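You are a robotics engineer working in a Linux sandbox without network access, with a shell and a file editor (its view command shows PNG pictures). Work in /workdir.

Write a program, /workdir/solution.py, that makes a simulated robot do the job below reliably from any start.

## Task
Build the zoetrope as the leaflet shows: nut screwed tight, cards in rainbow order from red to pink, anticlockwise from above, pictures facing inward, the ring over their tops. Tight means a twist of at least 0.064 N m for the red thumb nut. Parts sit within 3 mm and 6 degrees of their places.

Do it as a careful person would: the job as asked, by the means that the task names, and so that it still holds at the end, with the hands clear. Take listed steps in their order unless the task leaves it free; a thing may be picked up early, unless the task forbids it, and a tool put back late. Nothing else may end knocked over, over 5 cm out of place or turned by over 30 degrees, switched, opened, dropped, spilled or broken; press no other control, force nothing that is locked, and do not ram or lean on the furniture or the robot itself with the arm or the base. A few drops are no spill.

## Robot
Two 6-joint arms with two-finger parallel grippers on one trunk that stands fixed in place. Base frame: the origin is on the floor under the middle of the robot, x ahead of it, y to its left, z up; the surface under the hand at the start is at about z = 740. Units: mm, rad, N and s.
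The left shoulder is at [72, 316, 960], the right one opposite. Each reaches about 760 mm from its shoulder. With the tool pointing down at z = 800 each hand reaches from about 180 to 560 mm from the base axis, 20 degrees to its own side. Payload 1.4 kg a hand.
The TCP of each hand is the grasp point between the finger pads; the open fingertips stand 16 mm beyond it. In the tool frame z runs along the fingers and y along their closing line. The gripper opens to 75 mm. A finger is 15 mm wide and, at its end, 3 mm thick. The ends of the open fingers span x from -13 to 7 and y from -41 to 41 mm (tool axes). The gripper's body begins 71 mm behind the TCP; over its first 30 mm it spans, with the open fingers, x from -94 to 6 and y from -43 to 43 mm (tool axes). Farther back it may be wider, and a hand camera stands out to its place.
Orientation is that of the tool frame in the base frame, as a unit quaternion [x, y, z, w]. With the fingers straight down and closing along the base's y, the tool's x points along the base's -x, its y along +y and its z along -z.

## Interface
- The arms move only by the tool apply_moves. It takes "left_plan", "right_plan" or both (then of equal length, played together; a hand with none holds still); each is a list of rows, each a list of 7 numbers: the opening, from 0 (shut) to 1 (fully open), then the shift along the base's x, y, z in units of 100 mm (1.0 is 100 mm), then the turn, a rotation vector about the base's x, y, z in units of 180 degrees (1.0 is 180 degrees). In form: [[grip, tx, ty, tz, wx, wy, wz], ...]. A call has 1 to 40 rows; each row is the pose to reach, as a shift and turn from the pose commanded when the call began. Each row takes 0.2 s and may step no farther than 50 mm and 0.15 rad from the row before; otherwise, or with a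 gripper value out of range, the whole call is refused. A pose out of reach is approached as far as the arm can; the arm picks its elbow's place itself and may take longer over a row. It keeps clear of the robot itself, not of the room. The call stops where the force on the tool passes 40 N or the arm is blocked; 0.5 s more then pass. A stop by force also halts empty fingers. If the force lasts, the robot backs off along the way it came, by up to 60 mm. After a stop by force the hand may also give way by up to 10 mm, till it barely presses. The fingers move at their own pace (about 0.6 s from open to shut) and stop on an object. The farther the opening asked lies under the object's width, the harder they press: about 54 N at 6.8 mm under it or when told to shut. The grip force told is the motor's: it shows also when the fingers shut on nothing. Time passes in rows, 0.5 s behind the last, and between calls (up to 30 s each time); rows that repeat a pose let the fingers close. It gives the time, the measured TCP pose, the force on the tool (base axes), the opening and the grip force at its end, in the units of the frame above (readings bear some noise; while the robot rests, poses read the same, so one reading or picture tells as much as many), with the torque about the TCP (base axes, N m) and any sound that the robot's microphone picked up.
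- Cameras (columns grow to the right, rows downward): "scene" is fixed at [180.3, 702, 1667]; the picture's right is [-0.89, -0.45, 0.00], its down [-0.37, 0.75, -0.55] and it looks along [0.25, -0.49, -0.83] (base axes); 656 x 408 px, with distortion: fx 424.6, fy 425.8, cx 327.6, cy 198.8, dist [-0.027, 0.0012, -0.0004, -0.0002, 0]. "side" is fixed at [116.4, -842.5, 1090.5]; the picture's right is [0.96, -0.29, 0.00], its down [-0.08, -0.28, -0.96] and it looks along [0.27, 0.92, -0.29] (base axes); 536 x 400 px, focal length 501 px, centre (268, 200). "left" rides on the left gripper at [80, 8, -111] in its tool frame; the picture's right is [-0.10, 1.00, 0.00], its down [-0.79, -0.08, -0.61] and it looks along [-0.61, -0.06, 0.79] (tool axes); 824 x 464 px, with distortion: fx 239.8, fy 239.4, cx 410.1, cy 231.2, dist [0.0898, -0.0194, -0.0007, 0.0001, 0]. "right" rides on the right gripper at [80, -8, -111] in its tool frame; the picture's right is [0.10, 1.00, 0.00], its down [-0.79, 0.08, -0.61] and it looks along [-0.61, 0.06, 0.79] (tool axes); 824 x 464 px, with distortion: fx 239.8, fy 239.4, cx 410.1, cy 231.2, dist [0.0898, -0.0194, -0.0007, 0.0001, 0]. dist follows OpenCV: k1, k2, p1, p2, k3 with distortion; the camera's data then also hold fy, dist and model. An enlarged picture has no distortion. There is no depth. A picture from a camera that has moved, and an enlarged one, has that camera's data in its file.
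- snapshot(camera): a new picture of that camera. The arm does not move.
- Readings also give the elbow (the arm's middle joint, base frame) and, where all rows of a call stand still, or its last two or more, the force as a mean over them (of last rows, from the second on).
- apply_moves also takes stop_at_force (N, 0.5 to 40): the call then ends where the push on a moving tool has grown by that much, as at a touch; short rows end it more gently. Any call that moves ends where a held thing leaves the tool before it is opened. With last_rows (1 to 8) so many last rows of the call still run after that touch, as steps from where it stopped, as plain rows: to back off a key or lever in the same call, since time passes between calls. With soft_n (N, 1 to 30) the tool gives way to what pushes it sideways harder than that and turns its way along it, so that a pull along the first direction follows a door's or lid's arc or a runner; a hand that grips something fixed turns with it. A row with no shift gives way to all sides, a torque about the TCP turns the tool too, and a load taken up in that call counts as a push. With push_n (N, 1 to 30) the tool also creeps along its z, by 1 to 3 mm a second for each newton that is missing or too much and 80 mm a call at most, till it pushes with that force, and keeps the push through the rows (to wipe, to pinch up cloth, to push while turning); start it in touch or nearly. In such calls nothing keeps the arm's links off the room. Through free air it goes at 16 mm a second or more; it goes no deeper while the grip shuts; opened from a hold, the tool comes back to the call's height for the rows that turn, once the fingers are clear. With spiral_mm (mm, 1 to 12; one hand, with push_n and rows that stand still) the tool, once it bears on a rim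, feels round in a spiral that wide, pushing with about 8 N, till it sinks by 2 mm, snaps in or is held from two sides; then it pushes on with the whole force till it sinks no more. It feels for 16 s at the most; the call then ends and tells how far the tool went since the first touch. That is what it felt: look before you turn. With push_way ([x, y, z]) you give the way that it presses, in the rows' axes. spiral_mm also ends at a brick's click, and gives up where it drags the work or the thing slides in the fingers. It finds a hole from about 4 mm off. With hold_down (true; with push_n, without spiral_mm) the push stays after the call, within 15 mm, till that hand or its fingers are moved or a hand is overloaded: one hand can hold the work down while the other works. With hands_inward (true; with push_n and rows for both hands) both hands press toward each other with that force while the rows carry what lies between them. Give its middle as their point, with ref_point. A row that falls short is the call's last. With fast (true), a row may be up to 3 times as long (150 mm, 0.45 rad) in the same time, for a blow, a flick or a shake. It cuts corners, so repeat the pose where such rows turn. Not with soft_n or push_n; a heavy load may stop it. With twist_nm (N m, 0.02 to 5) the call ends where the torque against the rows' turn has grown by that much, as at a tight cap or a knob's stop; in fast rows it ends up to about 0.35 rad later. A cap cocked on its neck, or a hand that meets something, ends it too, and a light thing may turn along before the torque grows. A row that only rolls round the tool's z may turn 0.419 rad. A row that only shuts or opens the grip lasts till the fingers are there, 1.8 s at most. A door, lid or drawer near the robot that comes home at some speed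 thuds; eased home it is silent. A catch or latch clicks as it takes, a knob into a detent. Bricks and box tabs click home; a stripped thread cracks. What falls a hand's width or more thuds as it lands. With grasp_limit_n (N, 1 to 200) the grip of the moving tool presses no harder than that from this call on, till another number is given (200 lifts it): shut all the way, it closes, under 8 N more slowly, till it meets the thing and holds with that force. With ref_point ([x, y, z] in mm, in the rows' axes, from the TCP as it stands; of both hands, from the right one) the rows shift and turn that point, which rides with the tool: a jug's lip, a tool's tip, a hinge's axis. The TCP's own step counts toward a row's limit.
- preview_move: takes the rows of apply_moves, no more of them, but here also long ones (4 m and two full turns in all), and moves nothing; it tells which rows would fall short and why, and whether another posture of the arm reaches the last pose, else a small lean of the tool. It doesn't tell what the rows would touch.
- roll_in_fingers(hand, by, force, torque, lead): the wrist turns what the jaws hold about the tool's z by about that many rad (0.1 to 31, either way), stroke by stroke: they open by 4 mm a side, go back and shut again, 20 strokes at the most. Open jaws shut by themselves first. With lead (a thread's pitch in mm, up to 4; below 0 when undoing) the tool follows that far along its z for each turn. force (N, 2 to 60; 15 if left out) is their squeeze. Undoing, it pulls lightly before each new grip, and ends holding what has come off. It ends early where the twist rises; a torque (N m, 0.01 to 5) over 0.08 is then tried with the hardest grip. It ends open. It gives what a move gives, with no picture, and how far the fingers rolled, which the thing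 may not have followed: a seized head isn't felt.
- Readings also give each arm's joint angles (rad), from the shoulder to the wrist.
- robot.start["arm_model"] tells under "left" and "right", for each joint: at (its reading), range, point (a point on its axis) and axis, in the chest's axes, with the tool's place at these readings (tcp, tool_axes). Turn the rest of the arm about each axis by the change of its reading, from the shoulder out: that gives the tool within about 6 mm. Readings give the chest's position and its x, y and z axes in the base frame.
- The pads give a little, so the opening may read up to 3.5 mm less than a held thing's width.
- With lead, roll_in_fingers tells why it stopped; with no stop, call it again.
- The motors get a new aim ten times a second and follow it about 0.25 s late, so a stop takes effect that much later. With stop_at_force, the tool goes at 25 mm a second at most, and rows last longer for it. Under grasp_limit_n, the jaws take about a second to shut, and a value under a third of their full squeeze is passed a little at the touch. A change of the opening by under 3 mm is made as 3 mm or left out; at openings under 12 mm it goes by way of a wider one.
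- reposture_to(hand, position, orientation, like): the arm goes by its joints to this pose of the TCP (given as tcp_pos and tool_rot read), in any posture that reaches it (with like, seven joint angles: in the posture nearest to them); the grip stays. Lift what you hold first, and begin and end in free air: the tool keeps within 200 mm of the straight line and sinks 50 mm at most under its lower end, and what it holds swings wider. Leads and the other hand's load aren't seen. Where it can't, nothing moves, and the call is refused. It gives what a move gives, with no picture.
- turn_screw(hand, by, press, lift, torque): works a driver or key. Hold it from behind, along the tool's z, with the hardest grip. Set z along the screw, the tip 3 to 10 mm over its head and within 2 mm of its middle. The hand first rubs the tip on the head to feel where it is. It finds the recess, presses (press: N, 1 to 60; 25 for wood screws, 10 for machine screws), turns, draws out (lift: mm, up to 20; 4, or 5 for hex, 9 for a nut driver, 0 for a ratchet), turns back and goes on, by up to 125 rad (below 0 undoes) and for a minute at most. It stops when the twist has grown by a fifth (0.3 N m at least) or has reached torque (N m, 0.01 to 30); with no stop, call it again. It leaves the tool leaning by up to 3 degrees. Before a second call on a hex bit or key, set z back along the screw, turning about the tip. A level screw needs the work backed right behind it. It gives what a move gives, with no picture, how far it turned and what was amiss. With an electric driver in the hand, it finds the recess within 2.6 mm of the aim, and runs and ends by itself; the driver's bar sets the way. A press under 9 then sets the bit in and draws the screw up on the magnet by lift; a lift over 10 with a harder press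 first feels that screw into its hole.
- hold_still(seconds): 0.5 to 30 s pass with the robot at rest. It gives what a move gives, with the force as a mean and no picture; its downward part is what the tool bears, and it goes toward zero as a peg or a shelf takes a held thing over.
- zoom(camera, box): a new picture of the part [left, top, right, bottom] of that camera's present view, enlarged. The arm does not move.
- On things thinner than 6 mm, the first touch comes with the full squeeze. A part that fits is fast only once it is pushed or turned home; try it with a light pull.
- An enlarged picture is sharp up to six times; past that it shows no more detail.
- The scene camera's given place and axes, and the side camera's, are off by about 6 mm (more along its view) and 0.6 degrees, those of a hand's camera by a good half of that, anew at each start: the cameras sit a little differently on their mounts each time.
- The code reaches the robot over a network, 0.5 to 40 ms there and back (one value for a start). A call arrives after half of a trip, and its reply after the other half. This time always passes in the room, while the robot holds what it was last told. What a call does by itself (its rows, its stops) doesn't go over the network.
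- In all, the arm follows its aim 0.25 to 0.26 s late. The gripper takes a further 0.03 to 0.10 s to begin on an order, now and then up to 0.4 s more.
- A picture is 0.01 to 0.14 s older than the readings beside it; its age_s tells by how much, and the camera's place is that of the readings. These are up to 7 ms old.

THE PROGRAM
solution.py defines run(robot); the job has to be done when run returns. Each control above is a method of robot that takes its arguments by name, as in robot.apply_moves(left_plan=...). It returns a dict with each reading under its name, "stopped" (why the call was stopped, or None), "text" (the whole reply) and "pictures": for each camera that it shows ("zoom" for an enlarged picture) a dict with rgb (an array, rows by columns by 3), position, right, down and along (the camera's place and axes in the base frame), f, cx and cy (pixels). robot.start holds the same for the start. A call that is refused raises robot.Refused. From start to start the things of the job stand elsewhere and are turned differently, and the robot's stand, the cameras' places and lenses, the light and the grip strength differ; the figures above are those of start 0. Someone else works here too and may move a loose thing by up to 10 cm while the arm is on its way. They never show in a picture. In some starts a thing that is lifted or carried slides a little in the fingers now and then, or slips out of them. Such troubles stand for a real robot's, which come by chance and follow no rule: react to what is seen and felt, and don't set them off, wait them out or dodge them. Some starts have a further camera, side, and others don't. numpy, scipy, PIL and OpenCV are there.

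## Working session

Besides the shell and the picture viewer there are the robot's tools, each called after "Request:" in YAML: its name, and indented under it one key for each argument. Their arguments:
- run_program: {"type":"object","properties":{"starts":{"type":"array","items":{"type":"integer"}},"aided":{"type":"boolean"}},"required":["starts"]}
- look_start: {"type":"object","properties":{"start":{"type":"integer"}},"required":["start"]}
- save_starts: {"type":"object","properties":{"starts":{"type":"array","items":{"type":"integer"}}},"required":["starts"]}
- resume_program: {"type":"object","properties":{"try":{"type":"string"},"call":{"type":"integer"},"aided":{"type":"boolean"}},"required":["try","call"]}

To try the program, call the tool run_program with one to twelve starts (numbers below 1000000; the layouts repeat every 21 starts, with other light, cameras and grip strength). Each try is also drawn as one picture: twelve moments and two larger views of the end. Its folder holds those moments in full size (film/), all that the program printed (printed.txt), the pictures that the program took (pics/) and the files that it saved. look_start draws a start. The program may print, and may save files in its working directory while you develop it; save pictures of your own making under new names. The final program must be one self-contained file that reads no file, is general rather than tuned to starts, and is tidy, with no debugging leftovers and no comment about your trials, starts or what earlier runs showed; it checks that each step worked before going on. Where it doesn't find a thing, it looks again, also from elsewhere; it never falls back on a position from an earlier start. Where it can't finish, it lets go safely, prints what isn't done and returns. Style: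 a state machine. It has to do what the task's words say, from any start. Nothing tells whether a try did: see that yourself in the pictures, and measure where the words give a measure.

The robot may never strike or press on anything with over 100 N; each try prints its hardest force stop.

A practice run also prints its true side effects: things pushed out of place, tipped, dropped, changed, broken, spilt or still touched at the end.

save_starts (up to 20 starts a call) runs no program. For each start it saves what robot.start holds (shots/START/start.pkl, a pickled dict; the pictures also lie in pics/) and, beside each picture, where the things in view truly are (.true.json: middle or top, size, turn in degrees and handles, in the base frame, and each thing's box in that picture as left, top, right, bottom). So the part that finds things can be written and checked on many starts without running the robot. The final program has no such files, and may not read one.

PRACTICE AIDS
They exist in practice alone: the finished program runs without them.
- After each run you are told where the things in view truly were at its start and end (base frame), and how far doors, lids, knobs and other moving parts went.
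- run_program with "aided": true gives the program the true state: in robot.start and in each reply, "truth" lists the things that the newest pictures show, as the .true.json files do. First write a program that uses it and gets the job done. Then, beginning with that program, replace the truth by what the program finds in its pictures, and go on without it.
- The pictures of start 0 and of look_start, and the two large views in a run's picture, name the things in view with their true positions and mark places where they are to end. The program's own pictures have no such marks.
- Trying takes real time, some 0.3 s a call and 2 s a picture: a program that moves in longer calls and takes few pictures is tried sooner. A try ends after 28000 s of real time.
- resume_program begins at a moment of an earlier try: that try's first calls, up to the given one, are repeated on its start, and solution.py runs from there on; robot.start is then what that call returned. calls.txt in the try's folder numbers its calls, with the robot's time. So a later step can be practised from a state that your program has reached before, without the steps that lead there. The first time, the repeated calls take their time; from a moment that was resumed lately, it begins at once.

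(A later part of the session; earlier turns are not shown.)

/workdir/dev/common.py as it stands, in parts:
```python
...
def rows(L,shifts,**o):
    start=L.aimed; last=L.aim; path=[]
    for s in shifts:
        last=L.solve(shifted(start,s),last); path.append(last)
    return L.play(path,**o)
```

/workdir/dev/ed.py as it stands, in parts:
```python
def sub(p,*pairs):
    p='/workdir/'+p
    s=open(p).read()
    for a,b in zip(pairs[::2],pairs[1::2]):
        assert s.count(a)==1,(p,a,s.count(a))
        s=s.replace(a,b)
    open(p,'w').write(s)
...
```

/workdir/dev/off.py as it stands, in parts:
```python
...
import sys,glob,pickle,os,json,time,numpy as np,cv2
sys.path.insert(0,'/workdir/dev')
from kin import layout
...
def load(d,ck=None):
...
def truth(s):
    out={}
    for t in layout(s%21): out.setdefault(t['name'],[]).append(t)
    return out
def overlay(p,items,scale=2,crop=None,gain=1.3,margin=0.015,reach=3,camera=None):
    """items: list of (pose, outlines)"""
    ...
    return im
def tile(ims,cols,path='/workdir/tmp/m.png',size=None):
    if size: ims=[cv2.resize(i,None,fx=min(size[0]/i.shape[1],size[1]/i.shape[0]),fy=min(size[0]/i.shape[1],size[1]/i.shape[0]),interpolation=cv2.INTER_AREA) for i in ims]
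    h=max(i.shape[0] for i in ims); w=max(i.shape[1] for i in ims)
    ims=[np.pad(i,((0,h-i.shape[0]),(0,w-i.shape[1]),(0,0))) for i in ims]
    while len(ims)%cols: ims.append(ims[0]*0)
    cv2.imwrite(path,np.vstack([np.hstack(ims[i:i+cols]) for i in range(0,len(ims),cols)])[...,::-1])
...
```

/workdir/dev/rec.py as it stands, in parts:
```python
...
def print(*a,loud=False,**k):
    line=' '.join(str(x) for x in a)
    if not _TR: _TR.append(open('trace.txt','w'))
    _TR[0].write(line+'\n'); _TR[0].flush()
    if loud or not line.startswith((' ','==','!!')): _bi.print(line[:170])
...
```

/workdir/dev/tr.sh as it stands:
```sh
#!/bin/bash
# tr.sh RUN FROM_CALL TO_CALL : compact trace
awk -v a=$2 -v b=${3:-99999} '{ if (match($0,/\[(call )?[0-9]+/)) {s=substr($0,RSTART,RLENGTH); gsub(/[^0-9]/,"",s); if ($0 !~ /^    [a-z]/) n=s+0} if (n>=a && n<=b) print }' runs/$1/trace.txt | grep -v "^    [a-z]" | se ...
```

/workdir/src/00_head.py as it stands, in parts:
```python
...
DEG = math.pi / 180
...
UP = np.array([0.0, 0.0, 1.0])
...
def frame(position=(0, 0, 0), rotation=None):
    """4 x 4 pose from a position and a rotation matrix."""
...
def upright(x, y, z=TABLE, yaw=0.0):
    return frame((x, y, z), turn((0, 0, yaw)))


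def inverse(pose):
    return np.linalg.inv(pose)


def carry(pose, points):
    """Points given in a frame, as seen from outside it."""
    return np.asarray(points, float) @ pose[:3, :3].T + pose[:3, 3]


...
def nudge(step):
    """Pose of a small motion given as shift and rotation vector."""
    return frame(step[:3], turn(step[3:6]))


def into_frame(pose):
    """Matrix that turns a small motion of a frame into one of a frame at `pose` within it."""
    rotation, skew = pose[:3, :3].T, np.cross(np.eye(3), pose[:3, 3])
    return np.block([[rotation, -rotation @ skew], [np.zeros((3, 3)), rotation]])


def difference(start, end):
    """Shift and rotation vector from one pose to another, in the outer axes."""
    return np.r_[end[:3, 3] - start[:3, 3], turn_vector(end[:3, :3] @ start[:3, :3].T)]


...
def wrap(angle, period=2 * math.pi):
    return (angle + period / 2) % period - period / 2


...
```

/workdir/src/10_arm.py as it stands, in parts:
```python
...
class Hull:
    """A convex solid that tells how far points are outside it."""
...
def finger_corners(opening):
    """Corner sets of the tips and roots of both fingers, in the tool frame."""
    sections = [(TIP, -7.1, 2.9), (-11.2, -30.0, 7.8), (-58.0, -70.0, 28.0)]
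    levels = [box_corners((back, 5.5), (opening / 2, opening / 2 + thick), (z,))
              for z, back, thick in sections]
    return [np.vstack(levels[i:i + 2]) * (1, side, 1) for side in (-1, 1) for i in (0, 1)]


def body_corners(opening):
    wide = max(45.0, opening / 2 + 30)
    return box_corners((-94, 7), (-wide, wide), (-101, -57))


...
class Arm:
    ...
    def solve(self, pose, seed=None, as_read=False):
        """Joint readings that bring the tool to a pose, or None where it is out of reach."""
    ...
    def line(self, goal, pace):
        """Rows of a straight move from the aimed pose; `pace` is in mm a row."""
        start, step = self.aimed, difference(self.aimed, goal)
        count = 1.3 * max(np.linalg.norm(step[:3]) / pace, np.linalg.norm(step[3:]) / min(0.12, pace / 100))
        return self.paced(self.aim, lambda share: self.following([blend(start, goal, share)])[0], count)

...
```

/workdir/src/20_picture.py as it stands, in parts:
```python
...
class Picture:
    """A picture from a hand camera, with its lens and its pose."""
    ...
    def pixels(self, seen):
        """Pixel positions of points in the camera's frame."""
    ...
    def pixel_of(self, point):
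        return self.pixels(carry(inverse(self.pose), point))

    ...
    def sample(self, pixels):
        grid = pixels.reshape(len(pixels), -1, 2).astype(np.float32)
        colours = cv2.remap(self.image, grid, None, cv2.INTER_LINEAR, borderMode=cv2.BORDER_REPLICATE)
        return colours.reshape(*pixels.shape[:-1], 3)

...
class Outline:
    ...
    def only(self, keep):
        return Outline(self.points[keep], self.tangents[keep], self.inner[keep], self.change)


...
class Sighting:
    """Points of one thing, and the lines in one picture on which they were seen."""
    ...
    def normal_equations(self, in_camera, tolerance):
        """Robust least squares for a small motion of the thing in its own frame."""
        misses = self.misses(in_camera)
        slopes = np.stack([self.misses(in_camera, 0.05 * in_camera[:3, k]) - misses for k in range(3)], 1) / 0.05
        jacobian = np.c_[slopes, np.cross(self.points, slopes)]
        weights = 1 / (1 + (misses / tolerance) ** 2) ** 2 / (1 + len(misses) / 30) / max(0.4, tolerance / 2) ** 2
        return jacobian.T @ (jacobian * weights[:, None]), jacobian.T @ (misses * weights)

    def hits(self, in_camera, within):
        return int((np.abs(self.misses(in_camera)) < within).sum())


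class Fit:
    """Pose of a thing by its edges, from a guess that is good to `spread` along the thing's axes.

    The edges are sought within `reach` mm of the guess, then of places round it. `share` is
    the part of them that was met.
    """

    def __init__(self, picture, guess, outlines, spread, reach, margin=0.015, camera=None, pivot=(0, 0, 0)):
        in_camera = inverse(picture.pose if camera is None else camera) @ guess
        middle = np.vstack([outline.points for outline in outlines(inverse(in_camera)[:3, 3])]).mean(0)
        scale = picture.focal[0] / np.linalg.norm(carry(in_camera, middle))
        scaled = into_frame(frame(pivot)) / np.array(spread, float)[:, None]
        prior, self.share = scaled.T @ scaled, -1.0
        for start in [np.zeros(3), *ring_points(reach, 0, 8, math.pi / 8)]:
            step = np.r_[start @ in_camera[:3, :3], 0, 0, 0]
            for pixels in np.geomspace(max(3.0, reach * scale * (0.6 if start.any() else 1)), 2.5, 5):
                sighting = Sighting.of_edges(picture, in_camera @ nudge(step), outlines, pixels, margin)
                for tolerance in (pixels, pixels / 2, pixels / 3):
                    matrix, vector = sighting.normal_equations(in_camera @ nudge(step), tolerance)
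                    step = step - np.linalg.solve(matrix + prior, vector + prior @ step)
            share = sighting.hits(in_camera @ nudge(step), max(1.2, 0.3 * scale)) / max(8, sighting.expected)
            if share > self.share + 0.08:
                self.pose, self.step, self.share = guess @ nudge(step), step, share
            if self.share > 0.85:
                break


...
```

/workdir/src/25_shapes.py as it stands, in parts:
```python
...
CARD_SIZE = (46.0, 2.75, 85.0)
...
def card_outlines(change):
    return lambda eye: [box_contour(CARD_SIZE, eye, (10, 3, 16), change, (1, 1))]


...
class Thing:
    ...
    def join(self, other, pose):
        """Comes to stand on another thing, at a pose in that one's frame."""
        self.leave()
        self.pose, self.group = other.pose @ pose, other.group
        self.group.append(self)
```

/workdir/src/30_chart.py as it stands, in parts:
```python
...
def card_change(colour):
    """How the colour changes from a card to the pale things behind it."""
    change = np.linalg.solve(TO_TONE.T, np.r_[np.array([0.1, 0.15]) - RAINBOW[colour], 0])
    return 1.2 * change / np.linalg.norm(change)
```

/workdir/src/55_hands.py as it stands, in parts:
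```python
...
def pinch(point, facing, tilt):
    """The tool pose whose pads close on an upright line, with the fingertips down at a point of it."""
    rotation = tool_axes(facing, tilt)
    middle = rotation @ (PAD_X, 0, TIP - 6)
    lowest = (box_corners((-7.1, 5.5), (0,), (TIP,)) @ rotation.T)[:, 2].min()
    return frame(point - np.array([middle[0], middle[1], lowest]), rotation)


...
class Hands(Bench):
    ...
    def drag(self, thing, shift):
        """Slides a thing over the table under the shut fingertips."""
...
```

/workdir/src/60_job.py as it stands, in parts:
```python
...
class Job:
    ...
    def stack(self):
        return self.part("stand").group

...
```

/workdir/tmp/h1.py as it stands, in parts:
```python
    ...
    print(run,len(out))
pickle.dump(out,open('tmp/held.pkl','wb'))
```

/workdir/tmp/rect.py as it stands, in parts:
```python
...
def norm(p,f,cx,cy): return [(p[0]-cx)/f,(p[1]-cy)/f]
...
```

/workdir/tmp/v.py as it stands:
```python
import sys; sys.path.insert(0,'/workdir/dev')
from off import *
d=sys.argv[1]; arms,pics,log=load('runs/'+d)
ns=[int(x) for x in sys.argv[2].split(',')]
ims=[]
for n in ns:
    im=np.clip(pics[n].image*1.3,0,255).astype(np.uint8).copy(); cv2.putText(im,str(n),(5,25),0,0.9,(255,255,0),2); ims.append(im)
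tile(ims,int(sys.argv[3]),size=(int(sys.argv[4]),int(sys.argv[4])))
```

```bash
cd /workdir && cat > tmp/h2.py <<'E'
import sys,re; sys.path.insert(0,'/workdir/dev')
from off import *
D=pickle.load(open('tmp/held.pkl','rb'))
ims=[]
for d in D:
    if d['k']!=2: continue
    p=Picture.__new__(Picture); p.__dict__.update(d['pic']); p.image=p.image.astype(np.float32)
    tool=pinch(np.array([0,0,65.]),0,d['tilt']*DEG); hold=inverse(tool)
    ic=inverse(d['cam'])@hold
    near=-23 
    # path: near edge bottom-10 .. top, then top edge to far +10
    path=np.r_[np.linspace((near,0,-25),(near,0,85),150),np.linspace((near,0,85),(33,0,85),150)]
    px=p.pixels(carry(ic,path)); 
    v=np.linspace(px[0,1],px[-1,1],420); u=np.interp(v,px[:,1],px[:,0])
    g=np.stack(np.broadcast_arrays(u[:,None]+np.arange(-20,20),v[:,None]),-1)
    im=np.clip(p.sample(g)*1.5,0,255).astype(np.uint8)
    for c in [(near,0,0),(near,0,85),(23,0,85)]:
        y=int(np.interp(p.pixels(carry(ic,np.array(c,float)))[1],v,np.arange(420))); im[y:y+1,:6]=(255,0,255); im[y:y+1,-6:]=(255,0,255)
    cv2.putText(im,str(d['tilt']),(2,12),0,0.4,(0,0,0),1)
    ims.append(im)
print(len(ims))
im=np.hstack(ims); cv2.imwrite('tmp/m.png',cv2.resize(im,None,fx=1.1,fy=2,interpolation=cv2.INTER_CUBIC)[...,::-1])
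E
python3 tmp/h2.py
```

```text
44
```

View /workdir/tmp/m.png

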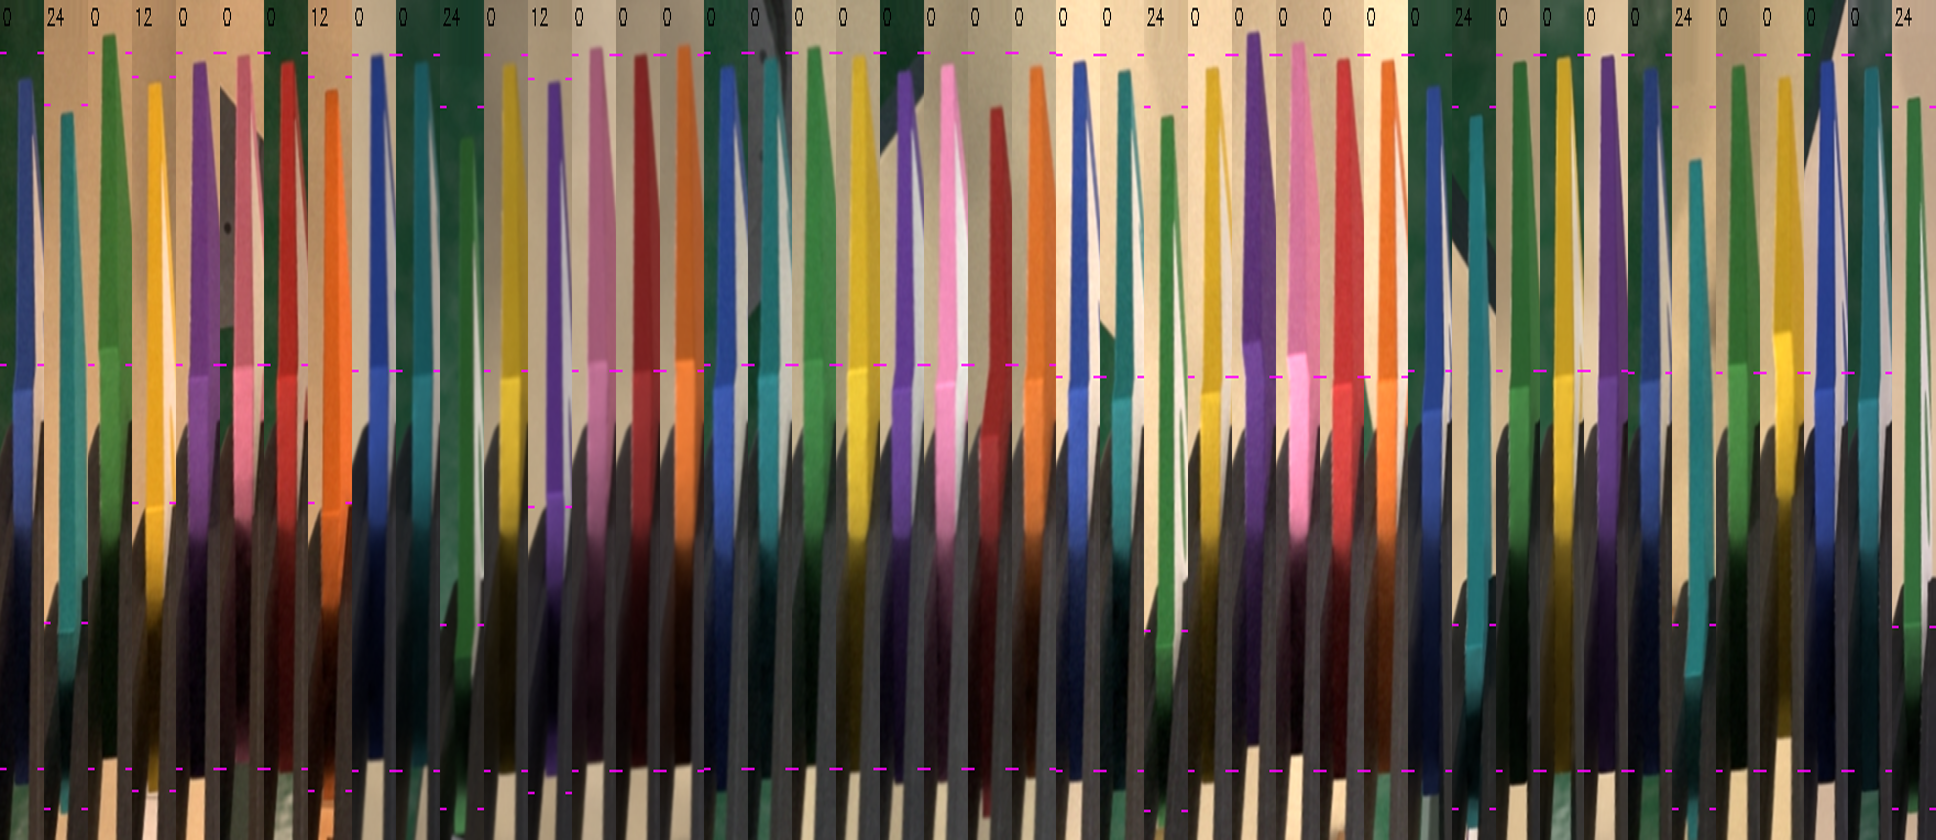

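```bash
cd /workdir && n=$(grep -m1 "TROUBLE" runs/032_start7/trace.txt | grep -o "[0-9]*$"); grep -n "TROUBLE" -A1 runs/032_start7/trace.txt | grep -v "^--" | paste - - | cut -c1-130; grep -n "pink" runs/032_start7/trace.txt | head -3;  grep "look_at_card" runs/032_start7/trace.txt | tail -7 | cut -c1-150; echo; grep "TROUBLE" -A1 runs/032_start2/trace.txt | grep -v "^--" | paste - - | cut -c1-130; tail -32 runs/032_start2/trace.txt | cut -c1-150
```

```text
328:!! TROUBLE at call 477	329-insert_card: the pink card was not where it had been
334:!! TROUBLE at call 482	335-insert_card: the pink card was not where it had been
340:!! TROUBLE at call 487	341-insert_card: the pink card was not where it had been
346:!! TROUBLE at call 492	347-insert_card: the pink card was not where it had been
352:!! TROUBLE at call 497	353-insert_card: the pink card was not where it had been
358:!! TROUBLE at call 502	359-insert_card: the pink card was not where it had been
13:    pink card [415.57 442.02 745.  ]
324: [472 t=663] pick(left, pink card, tilt0)
329:insert_card: the pink card was not where it had been
   [472] fit look_at_card card step [-0.1  -0.37 -0.52] [ 0.81 -0.03 -0.16] share 1.00 at [441.86  84.36 797.63]
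   [474] fit look_at_card card step [ 0.41 -2.93 -0.31] [ 0.8 -0.   0.2] share 0.44 at [377.47 418.1  744.05]
   [479] fit look_at_card card step [ 4.12 -4.45 -0.1 ] [-0.64  0.12  0.51] share 0.37 at [381.17 422.48 744.11]
   [484] fit look_at_card card step [ 4.09 -3.38 -0.03] [-0.17  0.14  1.06] share 0.44 at [380.6  421.94 744.31]
   [489] fit look_at_card card step [ 4.03 -3.59 -0.07] [-0.45  0.1   0.44] share 0.40 at [380.55 422.43 744.05]
   [494] fit look_at_card card step [ 3.78 -4.06  0.02] [-0.65  0.05  1.02] share 0.41 at [381.05 421.98 744.42]
   [499] fit look_at_card card step [ 4.04 -3.5  -0.16] [-0.13  0.12  0.5 ] share 0.44 at [380.54 422.19 743.93]

!! TROUBLE at call 510	insert_card: the purple card does not go down in its slot
!! TROUBLE at call 595	insert_card: the orange card was not where it had been
!! TROUBLE at call 724	fit_ring: the right arm cannot reach along its way
!! TROUBLE at call 725	fit_ring: the right arm cannot reach along its way
!! TROUBLE at call 725	fit_ring: the ring is out of reach
!! TROUBLE at call 725	fit_ring: the ring is out of reach
!! TROUBLE at call 725	fit_ring: the ring is out of reach
!! TROUBLE at call 725	fit_ring: the ring is out of reach
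   [709] fit look_at_load ring step [0.04 0.2  1.23] [ 0.92 -0.92  0.  ] share 0.99 at [370.65  35.81 872.43]
   [710] fit look nut step [-0.09  0.51 -0.74] [-0.02  0.04  0.  ] share 0.80 at [371.7   34.65 844.1 ]
   [714] fit look_at_load ring step [-0.26  0.26  1.63] [ 1.22 -1.09  0.  ] share 0.99 at [371.66  34.63 871.4 ]
   [715] fit look nut step [-1.75 -0.47 -0.42] [-0.01  0.07  0.  ] share 0.83 at [373.05  33.43 843.68]
 [718 t=919] ring_miss(right)
   [719] fit look nut step [ 1.23 -0.3   1.01] [-0.06 -0.02 -0.  ] share 0.78 at [372.63  34.63 844.69]
   [720] fit ring_miss ring step [0.03 2.38 3.75] [ 1.53 -1.23 -0.  ] share 0.63 at [371.25  33.74 872.15]
   [720] fit ring_miss nut step [-0.46  1.83 -0.  ] [0. 0. 0.] share 0.77 at [371.34  33.25 847.61]
  [720] ring_miss -> [-0.09  0.49  2.92] lag [ 4.65 11.1   1.42]
 [721 t=920] ring_miss(right)
   [722] fit look nut step [ 0.44  0.1  -0.38] [-0.03  0.02 -0.  ] share 0.78 at [372.31  34.94 844.32]
   [723] fit ring_miss ring step [-1.35  1.14  3.27] [ 2.38 -2.61  0.  ] share 0.97 at [370.84  32.11 871.42]
   [723] fit ring_miss nut step [-0.97  1.33 -0.  ] [0. 0. 0.] share 0.78 at [371.72  33.41 846.89]
  [723] ring_miss -> [-0.88 -1.3   2.57] lag [ 4.67 11.4   3.27]
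   [call 724 apply_moves] right hand out of reach, approached as far as the arm can: row 1 (row 1: the arm can't take that pose from this posture; sho
!! TROUBLE at call 724
fit_ring: the right arm cannot reach along its way
!! TROUBLE at call 725
fit_ring: the right arm cannot reach along its way
 [725 t=923] bring(ring)
!! TROUBLE at call 725
fit_ring: the ring is out of reach
 [725 t=923] bring(ring)
!! TROUBLE at call 725
fit_ring: the ring is out of reach
 [725 t=923] bring(ring)
!! TROUBLE at call 725
fit_ring: the ring is out of reach
 [725 t=923] bring(ring)
!! TROUBLE at call 725
fit_ring: the ring is out of reach
Not done: the step 'fit_ring' and those after it.
```

```bash
cd /workdir && dev/tr.sh 032_start2 686 710 | cut -c1-150; python3 tmp/v.py 032_start2 709,714,720,723 2 700 2>&1 | tail -1; cp tmp/m.png tmp/m1.png;  python3 tmp/v.py 032_start7 474,479 2 700; python3 - <<'E'
import cv2,numpy as np
a=cv2.imread('/workdir/tmp/m1.png');b=cv2.imread('/workdir/tmp/m.png');cv2.imwrite('/workdir/tmp/m.png',np.vstack([a,b]))
E
```

```text
 [689] look_at_load ring [0. 0.03 -0.] [-0. -0.03 0.] 0.94 at [373.58 35.54 887.77]
 [690] look nut [1.06 0.28 0.28] [-0.06 0.01 -0.] 0.83 at [373.71 35.94 847.11]
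 [693] look_at_load ring [0. -0.01 0.01] [-0.01 0.01 0.] 0.93 at [373. 35.73 887.89]
 [694] look nut [0.66 0.58 -0.57] [0.02 0.02 0.] 0.78 at [372.86 36.17 846.54]
 [698 t=909] hover(right, 0.68, 130.2)
 [699] look_at_load ring [0.01 -0. -0.01] [0.05 -0. 0.] 0.99 at [372.73 38.2 875.6]
 [700] look nut [0.14 -0.59 -0.77] [-0. 0.03 0.] 0.80 at [373.29 36.61 845.77]
 [704] look_at_load ring [0.1 0.04 0.43] [0.29 -0.31 0.] 0.97 at [373.2 39.25 873.26]
 [705] look nut [-0.69 1.89 -0.92] [-0.06 0.08 0.] 0.77 at [372.08 35. 844.84]
 [709] look_at_load ring [0.04 0.2 1.23] [0.92 -0.92 0.] 0.99 at [370.65 35.81 872.43]
 [710] look nut [-0.09 0.51 -0.74] [-0.02 0.04 0.] 0.80 at [371.7 34.65 844.1]
```

View /workdir/tmp/m.png

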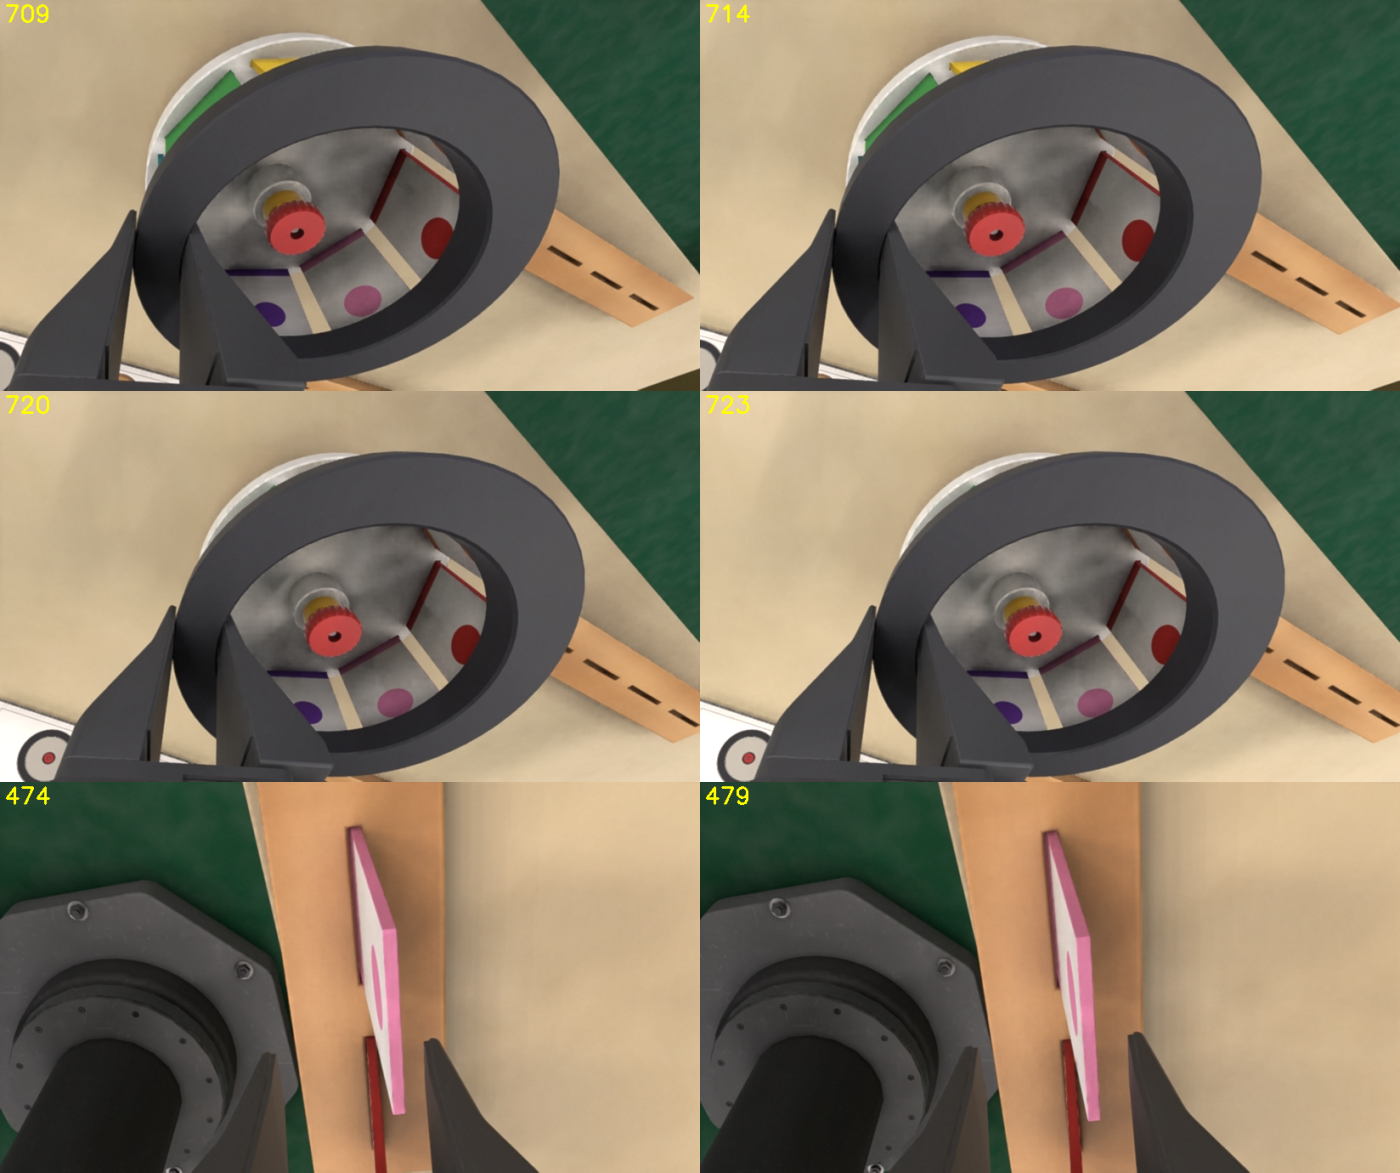

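```bash
cd /workdir
cat > tmp/l.py <<'E'
import sys; sys.path.insert(0,'/workdir/dev')
from off import *
B=[np.array([60,300]),np.array([60,-300])]
for s in range(20):
    T=truth(s); out=[]
    for n,l in T.items():
        if 'card' in n and 'rack' not in n: continue
        for t in l:
            c=np.array(t['centre'][:2]); d=min(np.linalg.norm(c-b) for b in B)
            out.append('%s %d,%d%s'%(n.split()[-1][:4],c[0],c[1],(' y%d'%(wrap(t['yaw']*DEG,math.pi)/DEG) if 'rack' in n else '')+(' R%d'%d if d>600 else '')))
    print(s,' | '.join(out))
E
python3 tmp/l.py; cat tmp/edge.py | head -30
```

```text
0 stan 438,203 | coll 349,91 | coll 573,270 | turn 531,-40 | ring 381,-277 | nut 542,161 | rack 355,446 y-74 | rack 530,450 y-82
1 stan 552,119 | coll 624,-33 R624 | coll 414,134 | turn 481,-64 | ring 420,-278 | nut 335,28 | rack 373,324 y74 | rack 552,339 y-60
2 stan 543,139 | coll 462,300 | coll 326,187 | turn 517,-122 | ring 397,-369 | nut 384,130 | rack 307,367 y-84
3 stan 525,26 | coll 683,13 R685 | coll 658,218 R603 | turn 470,-177 | ring 516,-404 | nut 560,218 | rack 338,330 y-90 | rack 460,305 y-90
4 stan 499,79 | coll 412,-41 | coll 380,177 | turn 650,-125 R615 | ring 445,-344 | nut 515,-67 | rack 415,352 y85 | rack 597,332 y89
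5 stan 450,196 | coll 350,-11 | coll 667,42 R659 | turn 565,-75 | ring 433,-308 | nut 366,-69 | rack 393,428 y-88 | rack 522,439 y85
6 stan 521,53 | coll 383,201 | coll 676,-275 R616 | turn 559,-115 | ring 475,-351 | nut 415,77 | rack 435,409 y-72 | rack 560,356 y-86
7 stan 496,147 | coll 460,301 | coll 632,-70 R616 | turn 673,116 R640 | ring 473,-270 | nut 520,38 | rack 416,483 y85 | rack 566,494 y-62
8 stan 489,120 | coll 656,23 R657 | coll 359,-103 | turn 477,-68 | ring 468,-329 | nut 452,236 | rack 380,346 y-85 | rack 574,355 y-66
9 stan 465,68 | coll 363,47 | coll 537,-49 | turn 546,-172 | ring 470,-358 | nut 363,-156 | rack 407,327 y89 | rack 567,334 y-66
10 stan 520,128 | coll 599,-22 R606 | coll 655,-5 R664 | turn 459,-118 | ring 481,-353 | nut 474,0 | rack 381,343 y85 | rack 570,372 y86
11 stan 472,174 | coll 530,41 | coll 585,222 | turn 709,27 R704 | ring 510,-320 | nut 743,-104 R710 | rack 457,394 y-88
12 stan 612,108 | coll 629,-25 R631 | coll 388,151 | turn 444,-164 | ring 389,-375 | nut 491,112 | rack 397,378 y-72
13 stan 593,76 | coll 366,165 | coll 466,46 | turn 544,-148 | ring 572,-348 | nut 395,284 | rack 460,317 y85 | rack 566,393 y77
14 stan 530,170 | coll 592,48 | coll 639,63 R625 | turn 619,-161 | ring 405,-312 | nut 415,92 | rack 401,401 y-90 | rack 538,410 y-58
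15 stan 507,196 | coll 640,282 | coll 418,60 | turn 631,-108 R602 | ring 402,-157 | nut 412,319 | rack 440,506 y88
16 stan 506,155 | coll 382,84 | coll 542,53 | turn 582,-124 | ring 400,-284 | nut 508,-6 | rack 378,300 y-89 | rack 537,408 y86
17 stan 518,119 | coll 447,-5 | coll 649,140 R610 | turn 614,-61 R603 | ring 536,-299 | nut 385,22 | rack 441,482 y-83
18 stan 677,281 R617 | coll 528,110 | coll 403,158 | turn 668,12 R672 | ring 548,-216 | nut 474,-38 | rack 448,422 y72 | rack 560,436 y88
19 stan 511,108 | coll 367,19 | coll 381,-100 | turn 540,-134 | ring 380,-342 | nut 389,-210 | rack 323,303 y83 | rack 478,339 y-66
import sys; sys.path.insert(0,'/workdir/dev')
from off import *
ims=[]
for d in ['031_start0','031_start1','032_start2','032_start3','032_start4','031_start5','031_start6','032_start7','032_start8','032_start9','032_start10','032_start11','032_start18']:
    cks=sorted(glob.glob('/workdir/runs/%s/ck_*.pkl'%d))
    if not cks: continue
    ck=int(cks[0][-8:-4])
    if ck>60: continue
    job,pics,log=replay(d,ck)
    P=[p for n,p in pics.items() if n<=ck and not p.zoom]
    acc=np.zeros(GRID.shape); w=np.zeros(GRID.shape[:2])
    for p in P:
        p.screens=[]
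        c,sh=p.colours(GRID-8*UP); rays=p.pose[:3,3]-GRID; st=(rays[...,2]/np.linalg.norm(rays,axis=-1))**8*sh
        acc+=np.exp(c)*st[...,None]; w+=st
    im=np.clip(acc/(w[...,None]+1e-9)*1.2,0,255).astype(np.uint8)[::-1,::-1].copy()
    for x in (300,400,500,600,700): cv2.line(im,(0,int(im.shape[0]-1-(x-240)/3)),(8,int(im.shape[0]-1-(x-240)/3)),(255,255,0))
    cv2.putText(im,d,(10,15),0,0.5,(255,255,0))
    ims.append(im)
tile(ims,4)
```

```bash
cd /workdir && cp -r src src_v2
cat dev/ed.py; python3 - <<'E'
import sys; sys.path.insert(0,'/workdir/dev')
from ed import *
sub('/workdir/src/20_picture.py','''    def hits(self, in_camera, within):''','''    def pulled(self, in_camera, step, prior, tolerances):
        """The small motion of the thing that suits the lines best, starting from `step`."""
        for tolerance in tolerances:
            matrix, vector = self.normal_equations(in_camera @ nudge(step), tolerance)
            step = step - np.linalg.solve(matrix + prior, vector + prior @ step)
        return step

    def hits(self, in_camera, within):''')
sub('/workdir/src/20_picture.py','''                for tolerance in (pixels, pixels / 2, pixels / 3):
                    matrix, vector = sighting.normal_equations(in_camera @ nudge(step), tolerance)
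                    step = step - np.linalg.solve(matrix + prior, vector + prior @ step)
''','''                step = sighting.pulled(in_camera, step, prior, (pixels, pixels / 2, pixels / 3))
''')
sub('/workdir/src/20_picture.py','''        scaled = into_frame(frame(pivot)) / np.array(spread, float)[:, None]
        prior, self.share = scaled.T @ scaled, -1.0
''','''        prior, self.share = firmness(spread, pivot), -1.0
''')
sub('/workdir/src/20_picture.py','''class Fit:
''','''def firmness(spread, pivot):
    """Weights against small motions of a thing whose pose is good to `spread` at a point of it."""
    scaled = into_frame(frame(pivot)) / np.array(spread, float)[:, None]
    return scaled.T @ scaled


class Fit:
''')
E
cat >> src/30_chart.py <<'E'


# ---------------------------------------------------------------- a card seen edge on

def card_corners(picture, pose, foot):
    """Where the narrow side of a card bends into its top, where the top ends and, with `foot`, where the side ends."""
    in_camera = inverse(picture.pose) @ pose
    side, half, top = math.copysign(1, inverse(in_camera)[0, 3]), CARD_SIZE[0] / 2, CARD_SIZE[2]
    runs = [[(half, top - 22), (half, top), (half - 11, top)], [(14 - half, top), (-half, top), (-14 - half, top)],
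            [(half, 26), (half, 0), (half, -30)]]
    found = [(np.zeros((0, 3)), np.zeros((0, 2)), np.zeros((0, 2)))]
    for index, run in enumerate(runs[:3 if foot else 2]):
        points = np.array([(side * x, 0, z) for x, z in run])
        start, corner, end = picture.pixels(carry(in_camera, points))
        along = (end - start) / np.linalg.norm(end - start)
        pixels = np.vstack([np.linspace(a, b, max(4, int(2 * math.dist(a, b))), endpoint=False)
                            for a, b in ((start, corner), (corner, end))])
        profile = np.log(picture.sample(pixels[:, None] + np.outer((-2, 0, 2), along[::-1] * (1, -1))).mean(1) + 25)
        slope = (profile[4:] - profile[:-4]) / 2
        strength = np.linalg.norm(slope, axis=1) if index else slope.mean(1)
        least = 0.07 if index else max(0.012, strength.max())
        edges = np.flatnonzero((strength[1:-1] >= least) & (strength[1:-1] >= strength[:-2]) & (strength[1:-1] >= strength[2:]))
        if len(edges):
            before, peak, after = strength[edges[0]:edges[0] + 3]
            target = pixels[edges[0] + 3] + along * 0.25 * (before - after) / min(before - 2 * peak + after, -1e-9)
            found.append((points[1:2], target[None], along[None]))
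    return Sighting(picture, *(np.vstack(part) for part in zip(*found)))


def fit_card(picture, card, guess, across, within, pivot, foot):
    """Pose of a card by its long edges and its corners, and the share of the edges that was met.

    `across` is the spread of its shift across its plane and of its lean and turn, `within`
    that of its shift along its width and height and of its turn in its plane.
    """
    outlines, spread = card_outlines(card_change(card.colour)), (1e-3, across[0], 1e-3, across[1], 1e-5, across[2])
    pose = Fit(picture, guess, outlines, spread, 5, 0.005, pivot=pivot).pose
    prior = firmness((within[0], 1e-3, within[1], 1e-5, within[2], 1e-5), pivot)
    step = card_corners(picture, pose, foot).pulled(inverse(picture.pose) @ pose, np.zeros(6), prior, (60, 30, 12, 5, 2, 1))
    fit = Fit(picture, pose @ nudge(step), outlines, spread, 2, 0.005, pivot=pivot)
    return fit.pose, fit.share
E
cat > tmp/h3.py <<'E'
import sys,re; sys.path.insert(0,'/workdir/dev')
from off import *
D=pickle.load(open('tmp/held.pkl','rb'))
class C: pass
prev=None; rows=[]
for d in D:
    p=Picture.__new__(Picture); p.__dict__.update(d['pic']); p.image=p.image.astype(np.float32); p.screens=[]; p.blind=[]
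    p.pose=d['cam']
    for corners in finger_corners(p.opening) + [body_corners(p.opening)]:
        seen = carry(inverse(d['cam']), corners); p.blind.append(Hull(seen[:, :2] / seen[:, 2:]))
    c=C(); c.colour=d['col']
    nom=inverse(pinch(np.array([0,0,65.]),0,d['tilt']*DEG))
    res=[]
    for flip in (0,math.pi):
        h=nom@upright(0,0,0,flip)
        pose,share=fit_card(p,c,h,(0.4,0.01,0.003),(4,4,0.06),75*UP,True)
        res.append((share,pose@upright(0,0,0,flip),len(card_corners(p,pose,True).points)))
    share,pose,n=max(res,key=lambda r:r[0])
    rel=inverse(nom@frame(75*UP))@pose@frame(75*UP); v=difference(np.eye(4),rel)
    if d['k']==1: rows.append('%s %s t%d:'%(d['run'][-7:].replace('start',''),d['col'][:3],d['tilt']))
    rows[-1]+=' [%.1f %.1f %.1f%s%s]'%(v[0],v[2],v[4]/DEG,'' if n==3 else ' n%d'%n,'' if share>0.85 else ' s%.2f'%share)
print('\n'.join(rows))
E
time python3 tmp/h3.py
```

```text
def sub(p,*pairs):
    p='/workdir/'+p
    s=open(p).read()
    for a,b in zip(pairs[::2],pairs[1::2]):
        assert s.count(a)==1,(p,a,s.count(a))
        s=s.replace(a,b)
    open(p,'w').write(s)
def between(p,a,b,new):
    p='/workdir/'+p
    s=open(p).read(); assert s.count(a)==1,(a,s.count(a)); i=s.index(a); j=s.index(b,i+len(a)) if b else len(s)
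    open(p,'w').write(s[:i]+new+s[j:])Traceback (most recent call last):
  File "<stdin>", line 3, in <module>
  File "/workdir/dev/ed.py", line 3, in sub
    s=open(p).read()
      ~~~~^^^
FileNotFoundError: [Errno 2] No such file or directory: '/workdir//workdir/src/20_picture.py'
Traceback (most recent call last):
  File "/workdir/tmp/h3.py", line 16, in <module>
    pose,share=fit_card(p,c,h,(0.4,0.01,0.003),(4,4,0.06),75*UP,True)
               ~~~~~~~~^^^^^^^^^^^^^^^^^^^^^^^^^^^^^^^^^^^^^^^^^^^^^^
  File "/workdir/src/30_chart.py", line 161, in fit_card
    prior = firmness((within[0], 1e-3, within[1], 1e-5, within[2], 1e-5), pivot)
            ^^^^^^^^
NameError: name 'firmness' is not defined

real	0m1.325s
user	0m0.676s
sys	0m0.640s
```

```bash
cd /workdir && python3 - <<'E'
import sys; sys.path.insert(0,'/workdir/dev')
from ed import *
sub('src/20_picture.py','''    def hits(self, in_camera, within):''','''    def pulled(self, in_camera, step, prior, tolerances):
        """The small motion of the thing that suits the lines best, starting from `step`."""
        for tolerance in tolerances:
            matrix, vector = self.normal_equations(in_camera @ nudge(step), tolerance)
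            step = step - np.linalg.solve(matrix + prior, vector + prior @ step)
        return step

    def hits(self, in_camera, within):''','''                for tolerance in (pixels, pixels / 2, pixels / 3):
                    matrix, vector = sighting.normal_equations(in_camera @ nudge(step), tolerance)
                    step = step - np.linalg.solve(matrix + prior, vector + prior @ step)
''','''                step = sighting.pulled(in_camera, step, prior, (pixels, pixels / 2, pixels / 3))
''','''        scaled = into_frame(frame(pivot)) / np.array(spread, float)[:, None]
        prior, self.share = scaled.T @ scaled, -1.0
''','''        prior, self.share = firmness(spread, pivot), -1.0
''','''class Fit:
''','''def firmness(spread, pivot):
    """Weights against small motions of a thing whose pose is good to `spread` at a point of it."""
    scaled = into_frame(frame(pivot)) / np.array(spread, float)[:, None]
    return scaled.T @ scaled


class Fit:
''')
E
time python3 tmp/h3.py
```

```text
_1 blu t0: [3.3 -1.5 -0.3] [3.1 -1.3 -0.4] [3.3 -1.4 -0.4]
_1 tea t24: [0.5 0.4 -0.2] [0.5 0.4 -0.3] [0.4 0.3 -0.3] [0.4 0.4 -0.2] [0.5 0.4 -0.4 s0.74]
_1 gre t0: [-2.0 0.4 0.5] [-1.8 0.1 0.4] [-2.0 0.4 0.5] [-1.9 0.3 0.5] [-2.0 0.4 0.5]
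_1 yel t12: [0.3 0.2 -0.2] [0.3 0.2 -0.2] [0.3 0.2 -0.1]
_1 pur t0: [0.9 0.2 -0.1] [2.9 -3.9 0.5] [1.1 -0.1 -0.1] [2.3 -2.6 0.4] [1.1 -0.1 0.0]
_1 pin t0: [0.1 0.0 -0.0] [0.1 0.0 -0.1] [0.1 0.0 -0.1 s0.69]
_1 red t0: [-0.8 -2.5 -2.1 s0.77] [1.8 -1.6 0.2 s0.84] [1.8 -1.6 0.3] [1.7 -1.5 0.2] [1.7 -1.6 0.2]
_1 ora t12: [0.8 0.4 -0.5] [0.8 0.4 -0.5] [0.8 0.4 -0.4]
_5 blu t0: [0.8 -2.5 0.2] [1.1 -2.9 0.0] [0.9 -2.7 0.3] [0.9 -2.6 0.3]
_5 tea t0: [1.5 -2.3 -0.0] [1.7 -2.4 -0.0] [1.9 -2.8 0.1]
_5 gre t24: [0.7 0.3 -0.6 n2 s0.76] [-1.3 -2.8 0.7 n0 s0.77] [2.0 1.2 -1.5 n2]
_5 yel t0: [1.2 -1.0 -0.1] [1.4 -1.3 -0.3] [1.2 -1.0 -0.1]
_5 pur t12: [1.7 0.0 -0.1] [-0.5 -0.8 -1.2] [-0.6 -0.8 -1.0 s0.69] [-0.6 -0.8 -1.0 s0.77] [-1.8 -0.9 1.4 n2 s0.61]
_5 pin t0: [-0.7 -0.5 0.2] [-0.5 -0.7 0.1] [-0.7 -0.5 0.2]
_5 red t0: [0.5 -1.0 0.4] [0.7 -1.3 0.2] [0.2 -3.5 0.1] [0.2 -3.5 0.1] [0.3 -3.5 0.1]
_5 ora t0: [-1.2 0.4 0.1] [-1.1 0.2 0.0] [-1.3 0.4 0.2]
_6 blu t0: [1.0 1.8 -0.0] [0.6 2.4 -0.2] [0.8 2.1 -0.1] [0.6 2.3 -0.2]
_6 tea t0: [0.4 0.8 0.2] [0.5 0.6 0.0] [0.3 0.9 0.1]
_6 gre t0: [-0.5 -0.3 0.2] [-0.5 -0.3 0.2] [-0.5 -0.2 0.3] [-0.7 -0.0 0.4] [-0.6 -0.1 0.3]
_6 yel t0: [0.3 -0.2 0.2] [0.4 -0.3 -0.0] [0.4 -0.3 0.1] [0.3 -0.2 0.2]
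_6 pur t0: [2.5 -0.8 0.0] [2.4 -0.6 -0.0] [2.4 -0.6 -0.1 s0.76] [2.5 -0.7 -0.0 s0.76]
_6 pin t0: [1.6 0.0 0.3] [1.4 0.2 0.0] [1.3 0.3 0.2] [1.1 0.6 0.3 n2 s0.58] [1.3 0.3 0.1 s0.74]
_6 red t0: [5.4 2.6 -0.5] [5.4 2.6 -0.6] [5.4 2.6 -0.5] [5.4 2.6 -0.6]
_6 ora t0: [1.6 -0.7 -0.0] [1.8 -0.8 -0.1] [1.6 -0.6 -0.0] [1.7 -0.8 -0.1] [1.6 -0.7 0.0]
_2 blu t0: [0.1 1.1 0.0] [0.5 0.8 -0.0] [0.6 0.6 -0.1] [0.3 1.0 0.2] [0.4 0.9 0.0]
_2 tea t0: [0.9 1.7 -0.2] [1.2 1.4 -0.3] [3.6 -3.6 0.6]
_2 gre t24: [0.7 0.9 0.3] [1.3 0.4 0.4] [0.7 0.9 0.3]
_2 yel t0: [1.2 0.2 -0.0] [1.2 0.5 -0.2] [1.3 0.2 0.0]
_2 pur t0: [-3.0 -0.8 -0.1] [-2.8 -1.1 -0.1] [-3.0 -0.9 -0.1] [-3.0 -0.9 0.0] [-3.0 -0.9 -0.1]
_2 pin t0: [-1.9 -0.5 -0.2] [-0.9 -2.7 0.1] [-1.8 -0.9 -0.2] [-1.9 -0.6 -0.1]
_2 red t0: [-0.1 1.1 0.1] [0.0 0.9 -0.1] [-0.1 1.0 0.1]
_2 ora t0: [0.3 -0.4 -0.0] [0.5 -0.5 -0.2] [0.4 -0.5 -0.2 s0.84] [0.3 -0.3 -0.1 s0.84] [2.4 -4.4 0.4 s0.78]
_7 blu t0: [4.0 -0.7 -0.1] [4.1 -0.7 -0.1] [4.0 -0.7 -0.1]
_7 tea t24: [1.0 1.3 0.7] [0.9 1.4 0.7] [0.9 1.4 0.7] [0.9 1.4 0.7] [0.9 1.4 0.7]
_7 gre t0: [0.6 1.4 0.2] [0.7 1.3 0.2] [0.6 1.3 0.3]
_7 yel t0: [0.5 -0.3 0.1] [0.4 -0.2 0.1 s0.84] [0.4 -0.2 0.1]
_7 pur t0: [0.3 -0.0 0.3] [0.6 -0.3 0.3] [0.5 -0.3 0.4] [0.5 -0.2 0.4] [0.5 -0.3 0.3]
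_8 blu t0: [1.4 -1.1 -0.3] [1.4 -1.0 -0.4] [1.5 -1.0 -0.5] [1.3 -0.9 -0.3]
_8 tea t24: [-1.1 -2.4 0.6 n1 s0.77] [0.1 0.2 0.1 s0.70] [0.3 0.4 0.1 s0.75] [-1.1 -2.2 0.5 s0.66]
_8 gre t0: [-0.1 2.1 0.3] [-0.2 -0.3 -1.3] [-0.2 -0.2 -1.2] [-0.3 -0.2 -1.2]
_8 yel t0: [0.5 -1.0 0.5] [0.5 -6.2 -3.4] [0.5 -6.2 -3.3] [0.5 -6.2 -3.3] [0.6 -6.2 -3.3] [0.5 -6.1 -3.3] [0.4 -6.0 -3.3 s0.82] [0.3 -5.9 -3.3] [0.6 -6.2 -3.3] [0.5 -6.2 -3.3 s0.69] [-1.6 -1.4 -4.1 s0.51] [0.4 -6.1 -3.3] [0.5 -6.1 -3.3 s0.58]
10 blu t0: [0.6 1.1 0.3] [0.7 1.0 0.2] [0.7 1.0 0.1] [0.6 1.1 0.2]
10 tea t0: [1.3 1.6 0.2] [1.4 1.5 0.3] [1.4 1.4 0.2] [1.6 1.3 0.4] [1.4 1.4 0.3] [1.4 1.5 0.3]
10 gre t24: [-0.2 -2.2 3.0 n2 s0.68] [-0.6 -0.5 0.4] [-0.6 -0.5 0.4] [2.3 -3.1 1.7] [-1.4 0.3 3.2] [-1.4 0.3 3.2] [1.1 -1.7 4.5] [-1.5 0.5 3.5] [-1.1 0.1 4.1] [-1.5 0.6 3.9] [-1.5 0.5 4.0] [-1.5 0.6 3.8] [-1.6 0.6 3.9]
real	0m26.582s
user	0m25.956s
sys	0m0.349s
```

```bash
cd /workdir && cat > tmp/h4.py <<'E'
import sys,re; sys.path.insert(0,'/workdir/dev')
from off import *
D=pickle.load(open('tmp/held.pkl','rb'))
class C: pass
want=[('1','purple',2),('1','purple',4),('2','teal',3),('2','pink',2),('2','orange',5),('5','green',1),('5','green',2),('5','green',3),('5','purple',5),('8','teal',1),('8','teal',4),('8','yellow',11),('10','green',4),('10','green',7),('1','red',1),('6','pink',4)]
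ims=[]
for d in D:
    if (d['run'].split('start')[1],d['col'],d['k']) not in want: continue
    p=Picture.__new__(Picture); p.__dict__.update(d['pic']); p.image=p.image.astype(np.float32); p.screens=[]; p.blind=[]
    p.pose=d['cam']
    for corners in finger_corners(p.opening) + [body_corners(p.opening)]:
        seen = carry(inverse(d['cam']), corners); p.blind.append(Hull(seen[:, :2] / seen[:, 2:]))
    c=C(); c.colour=d['col']
    nom=inverse(pinch(np.array([0,0,65.]),0,d['tilt']*DEG))
    pose,share=max((fit_card(p,c,nom@upright(0,0,0,f),(0.4,0.01,0.003),(4,4,0.06),75*UP,True) for f in(0,math.pi)),key=lambda r:r[1])
    im=overlay(p,[(pose,card_outlines(card_change(c.colour)))],2,None,1.5,0.005,0)
    sg=card_corners(p,pose,True)
    for u in sg.targets: 
        u=(u*2+1).astype(int); cv2.line(im,(u[0]-40,u[1]),(u[0]-22,u[1]),(255,0,255),1)
    u=int(p.pixel_of(carry(pose,85*UP))[0]*2)
    im=im[:,u-60:u+56].copy(); cv2.putText(im,d['run'][-1]+d['col'][:3]+str(d['k']),(2,14),0,0.6,(0,0,0),2)
    ims.append(im)
tile(ims,16)
E
python3 tmp/h4.py
```

```text
(no output)
```

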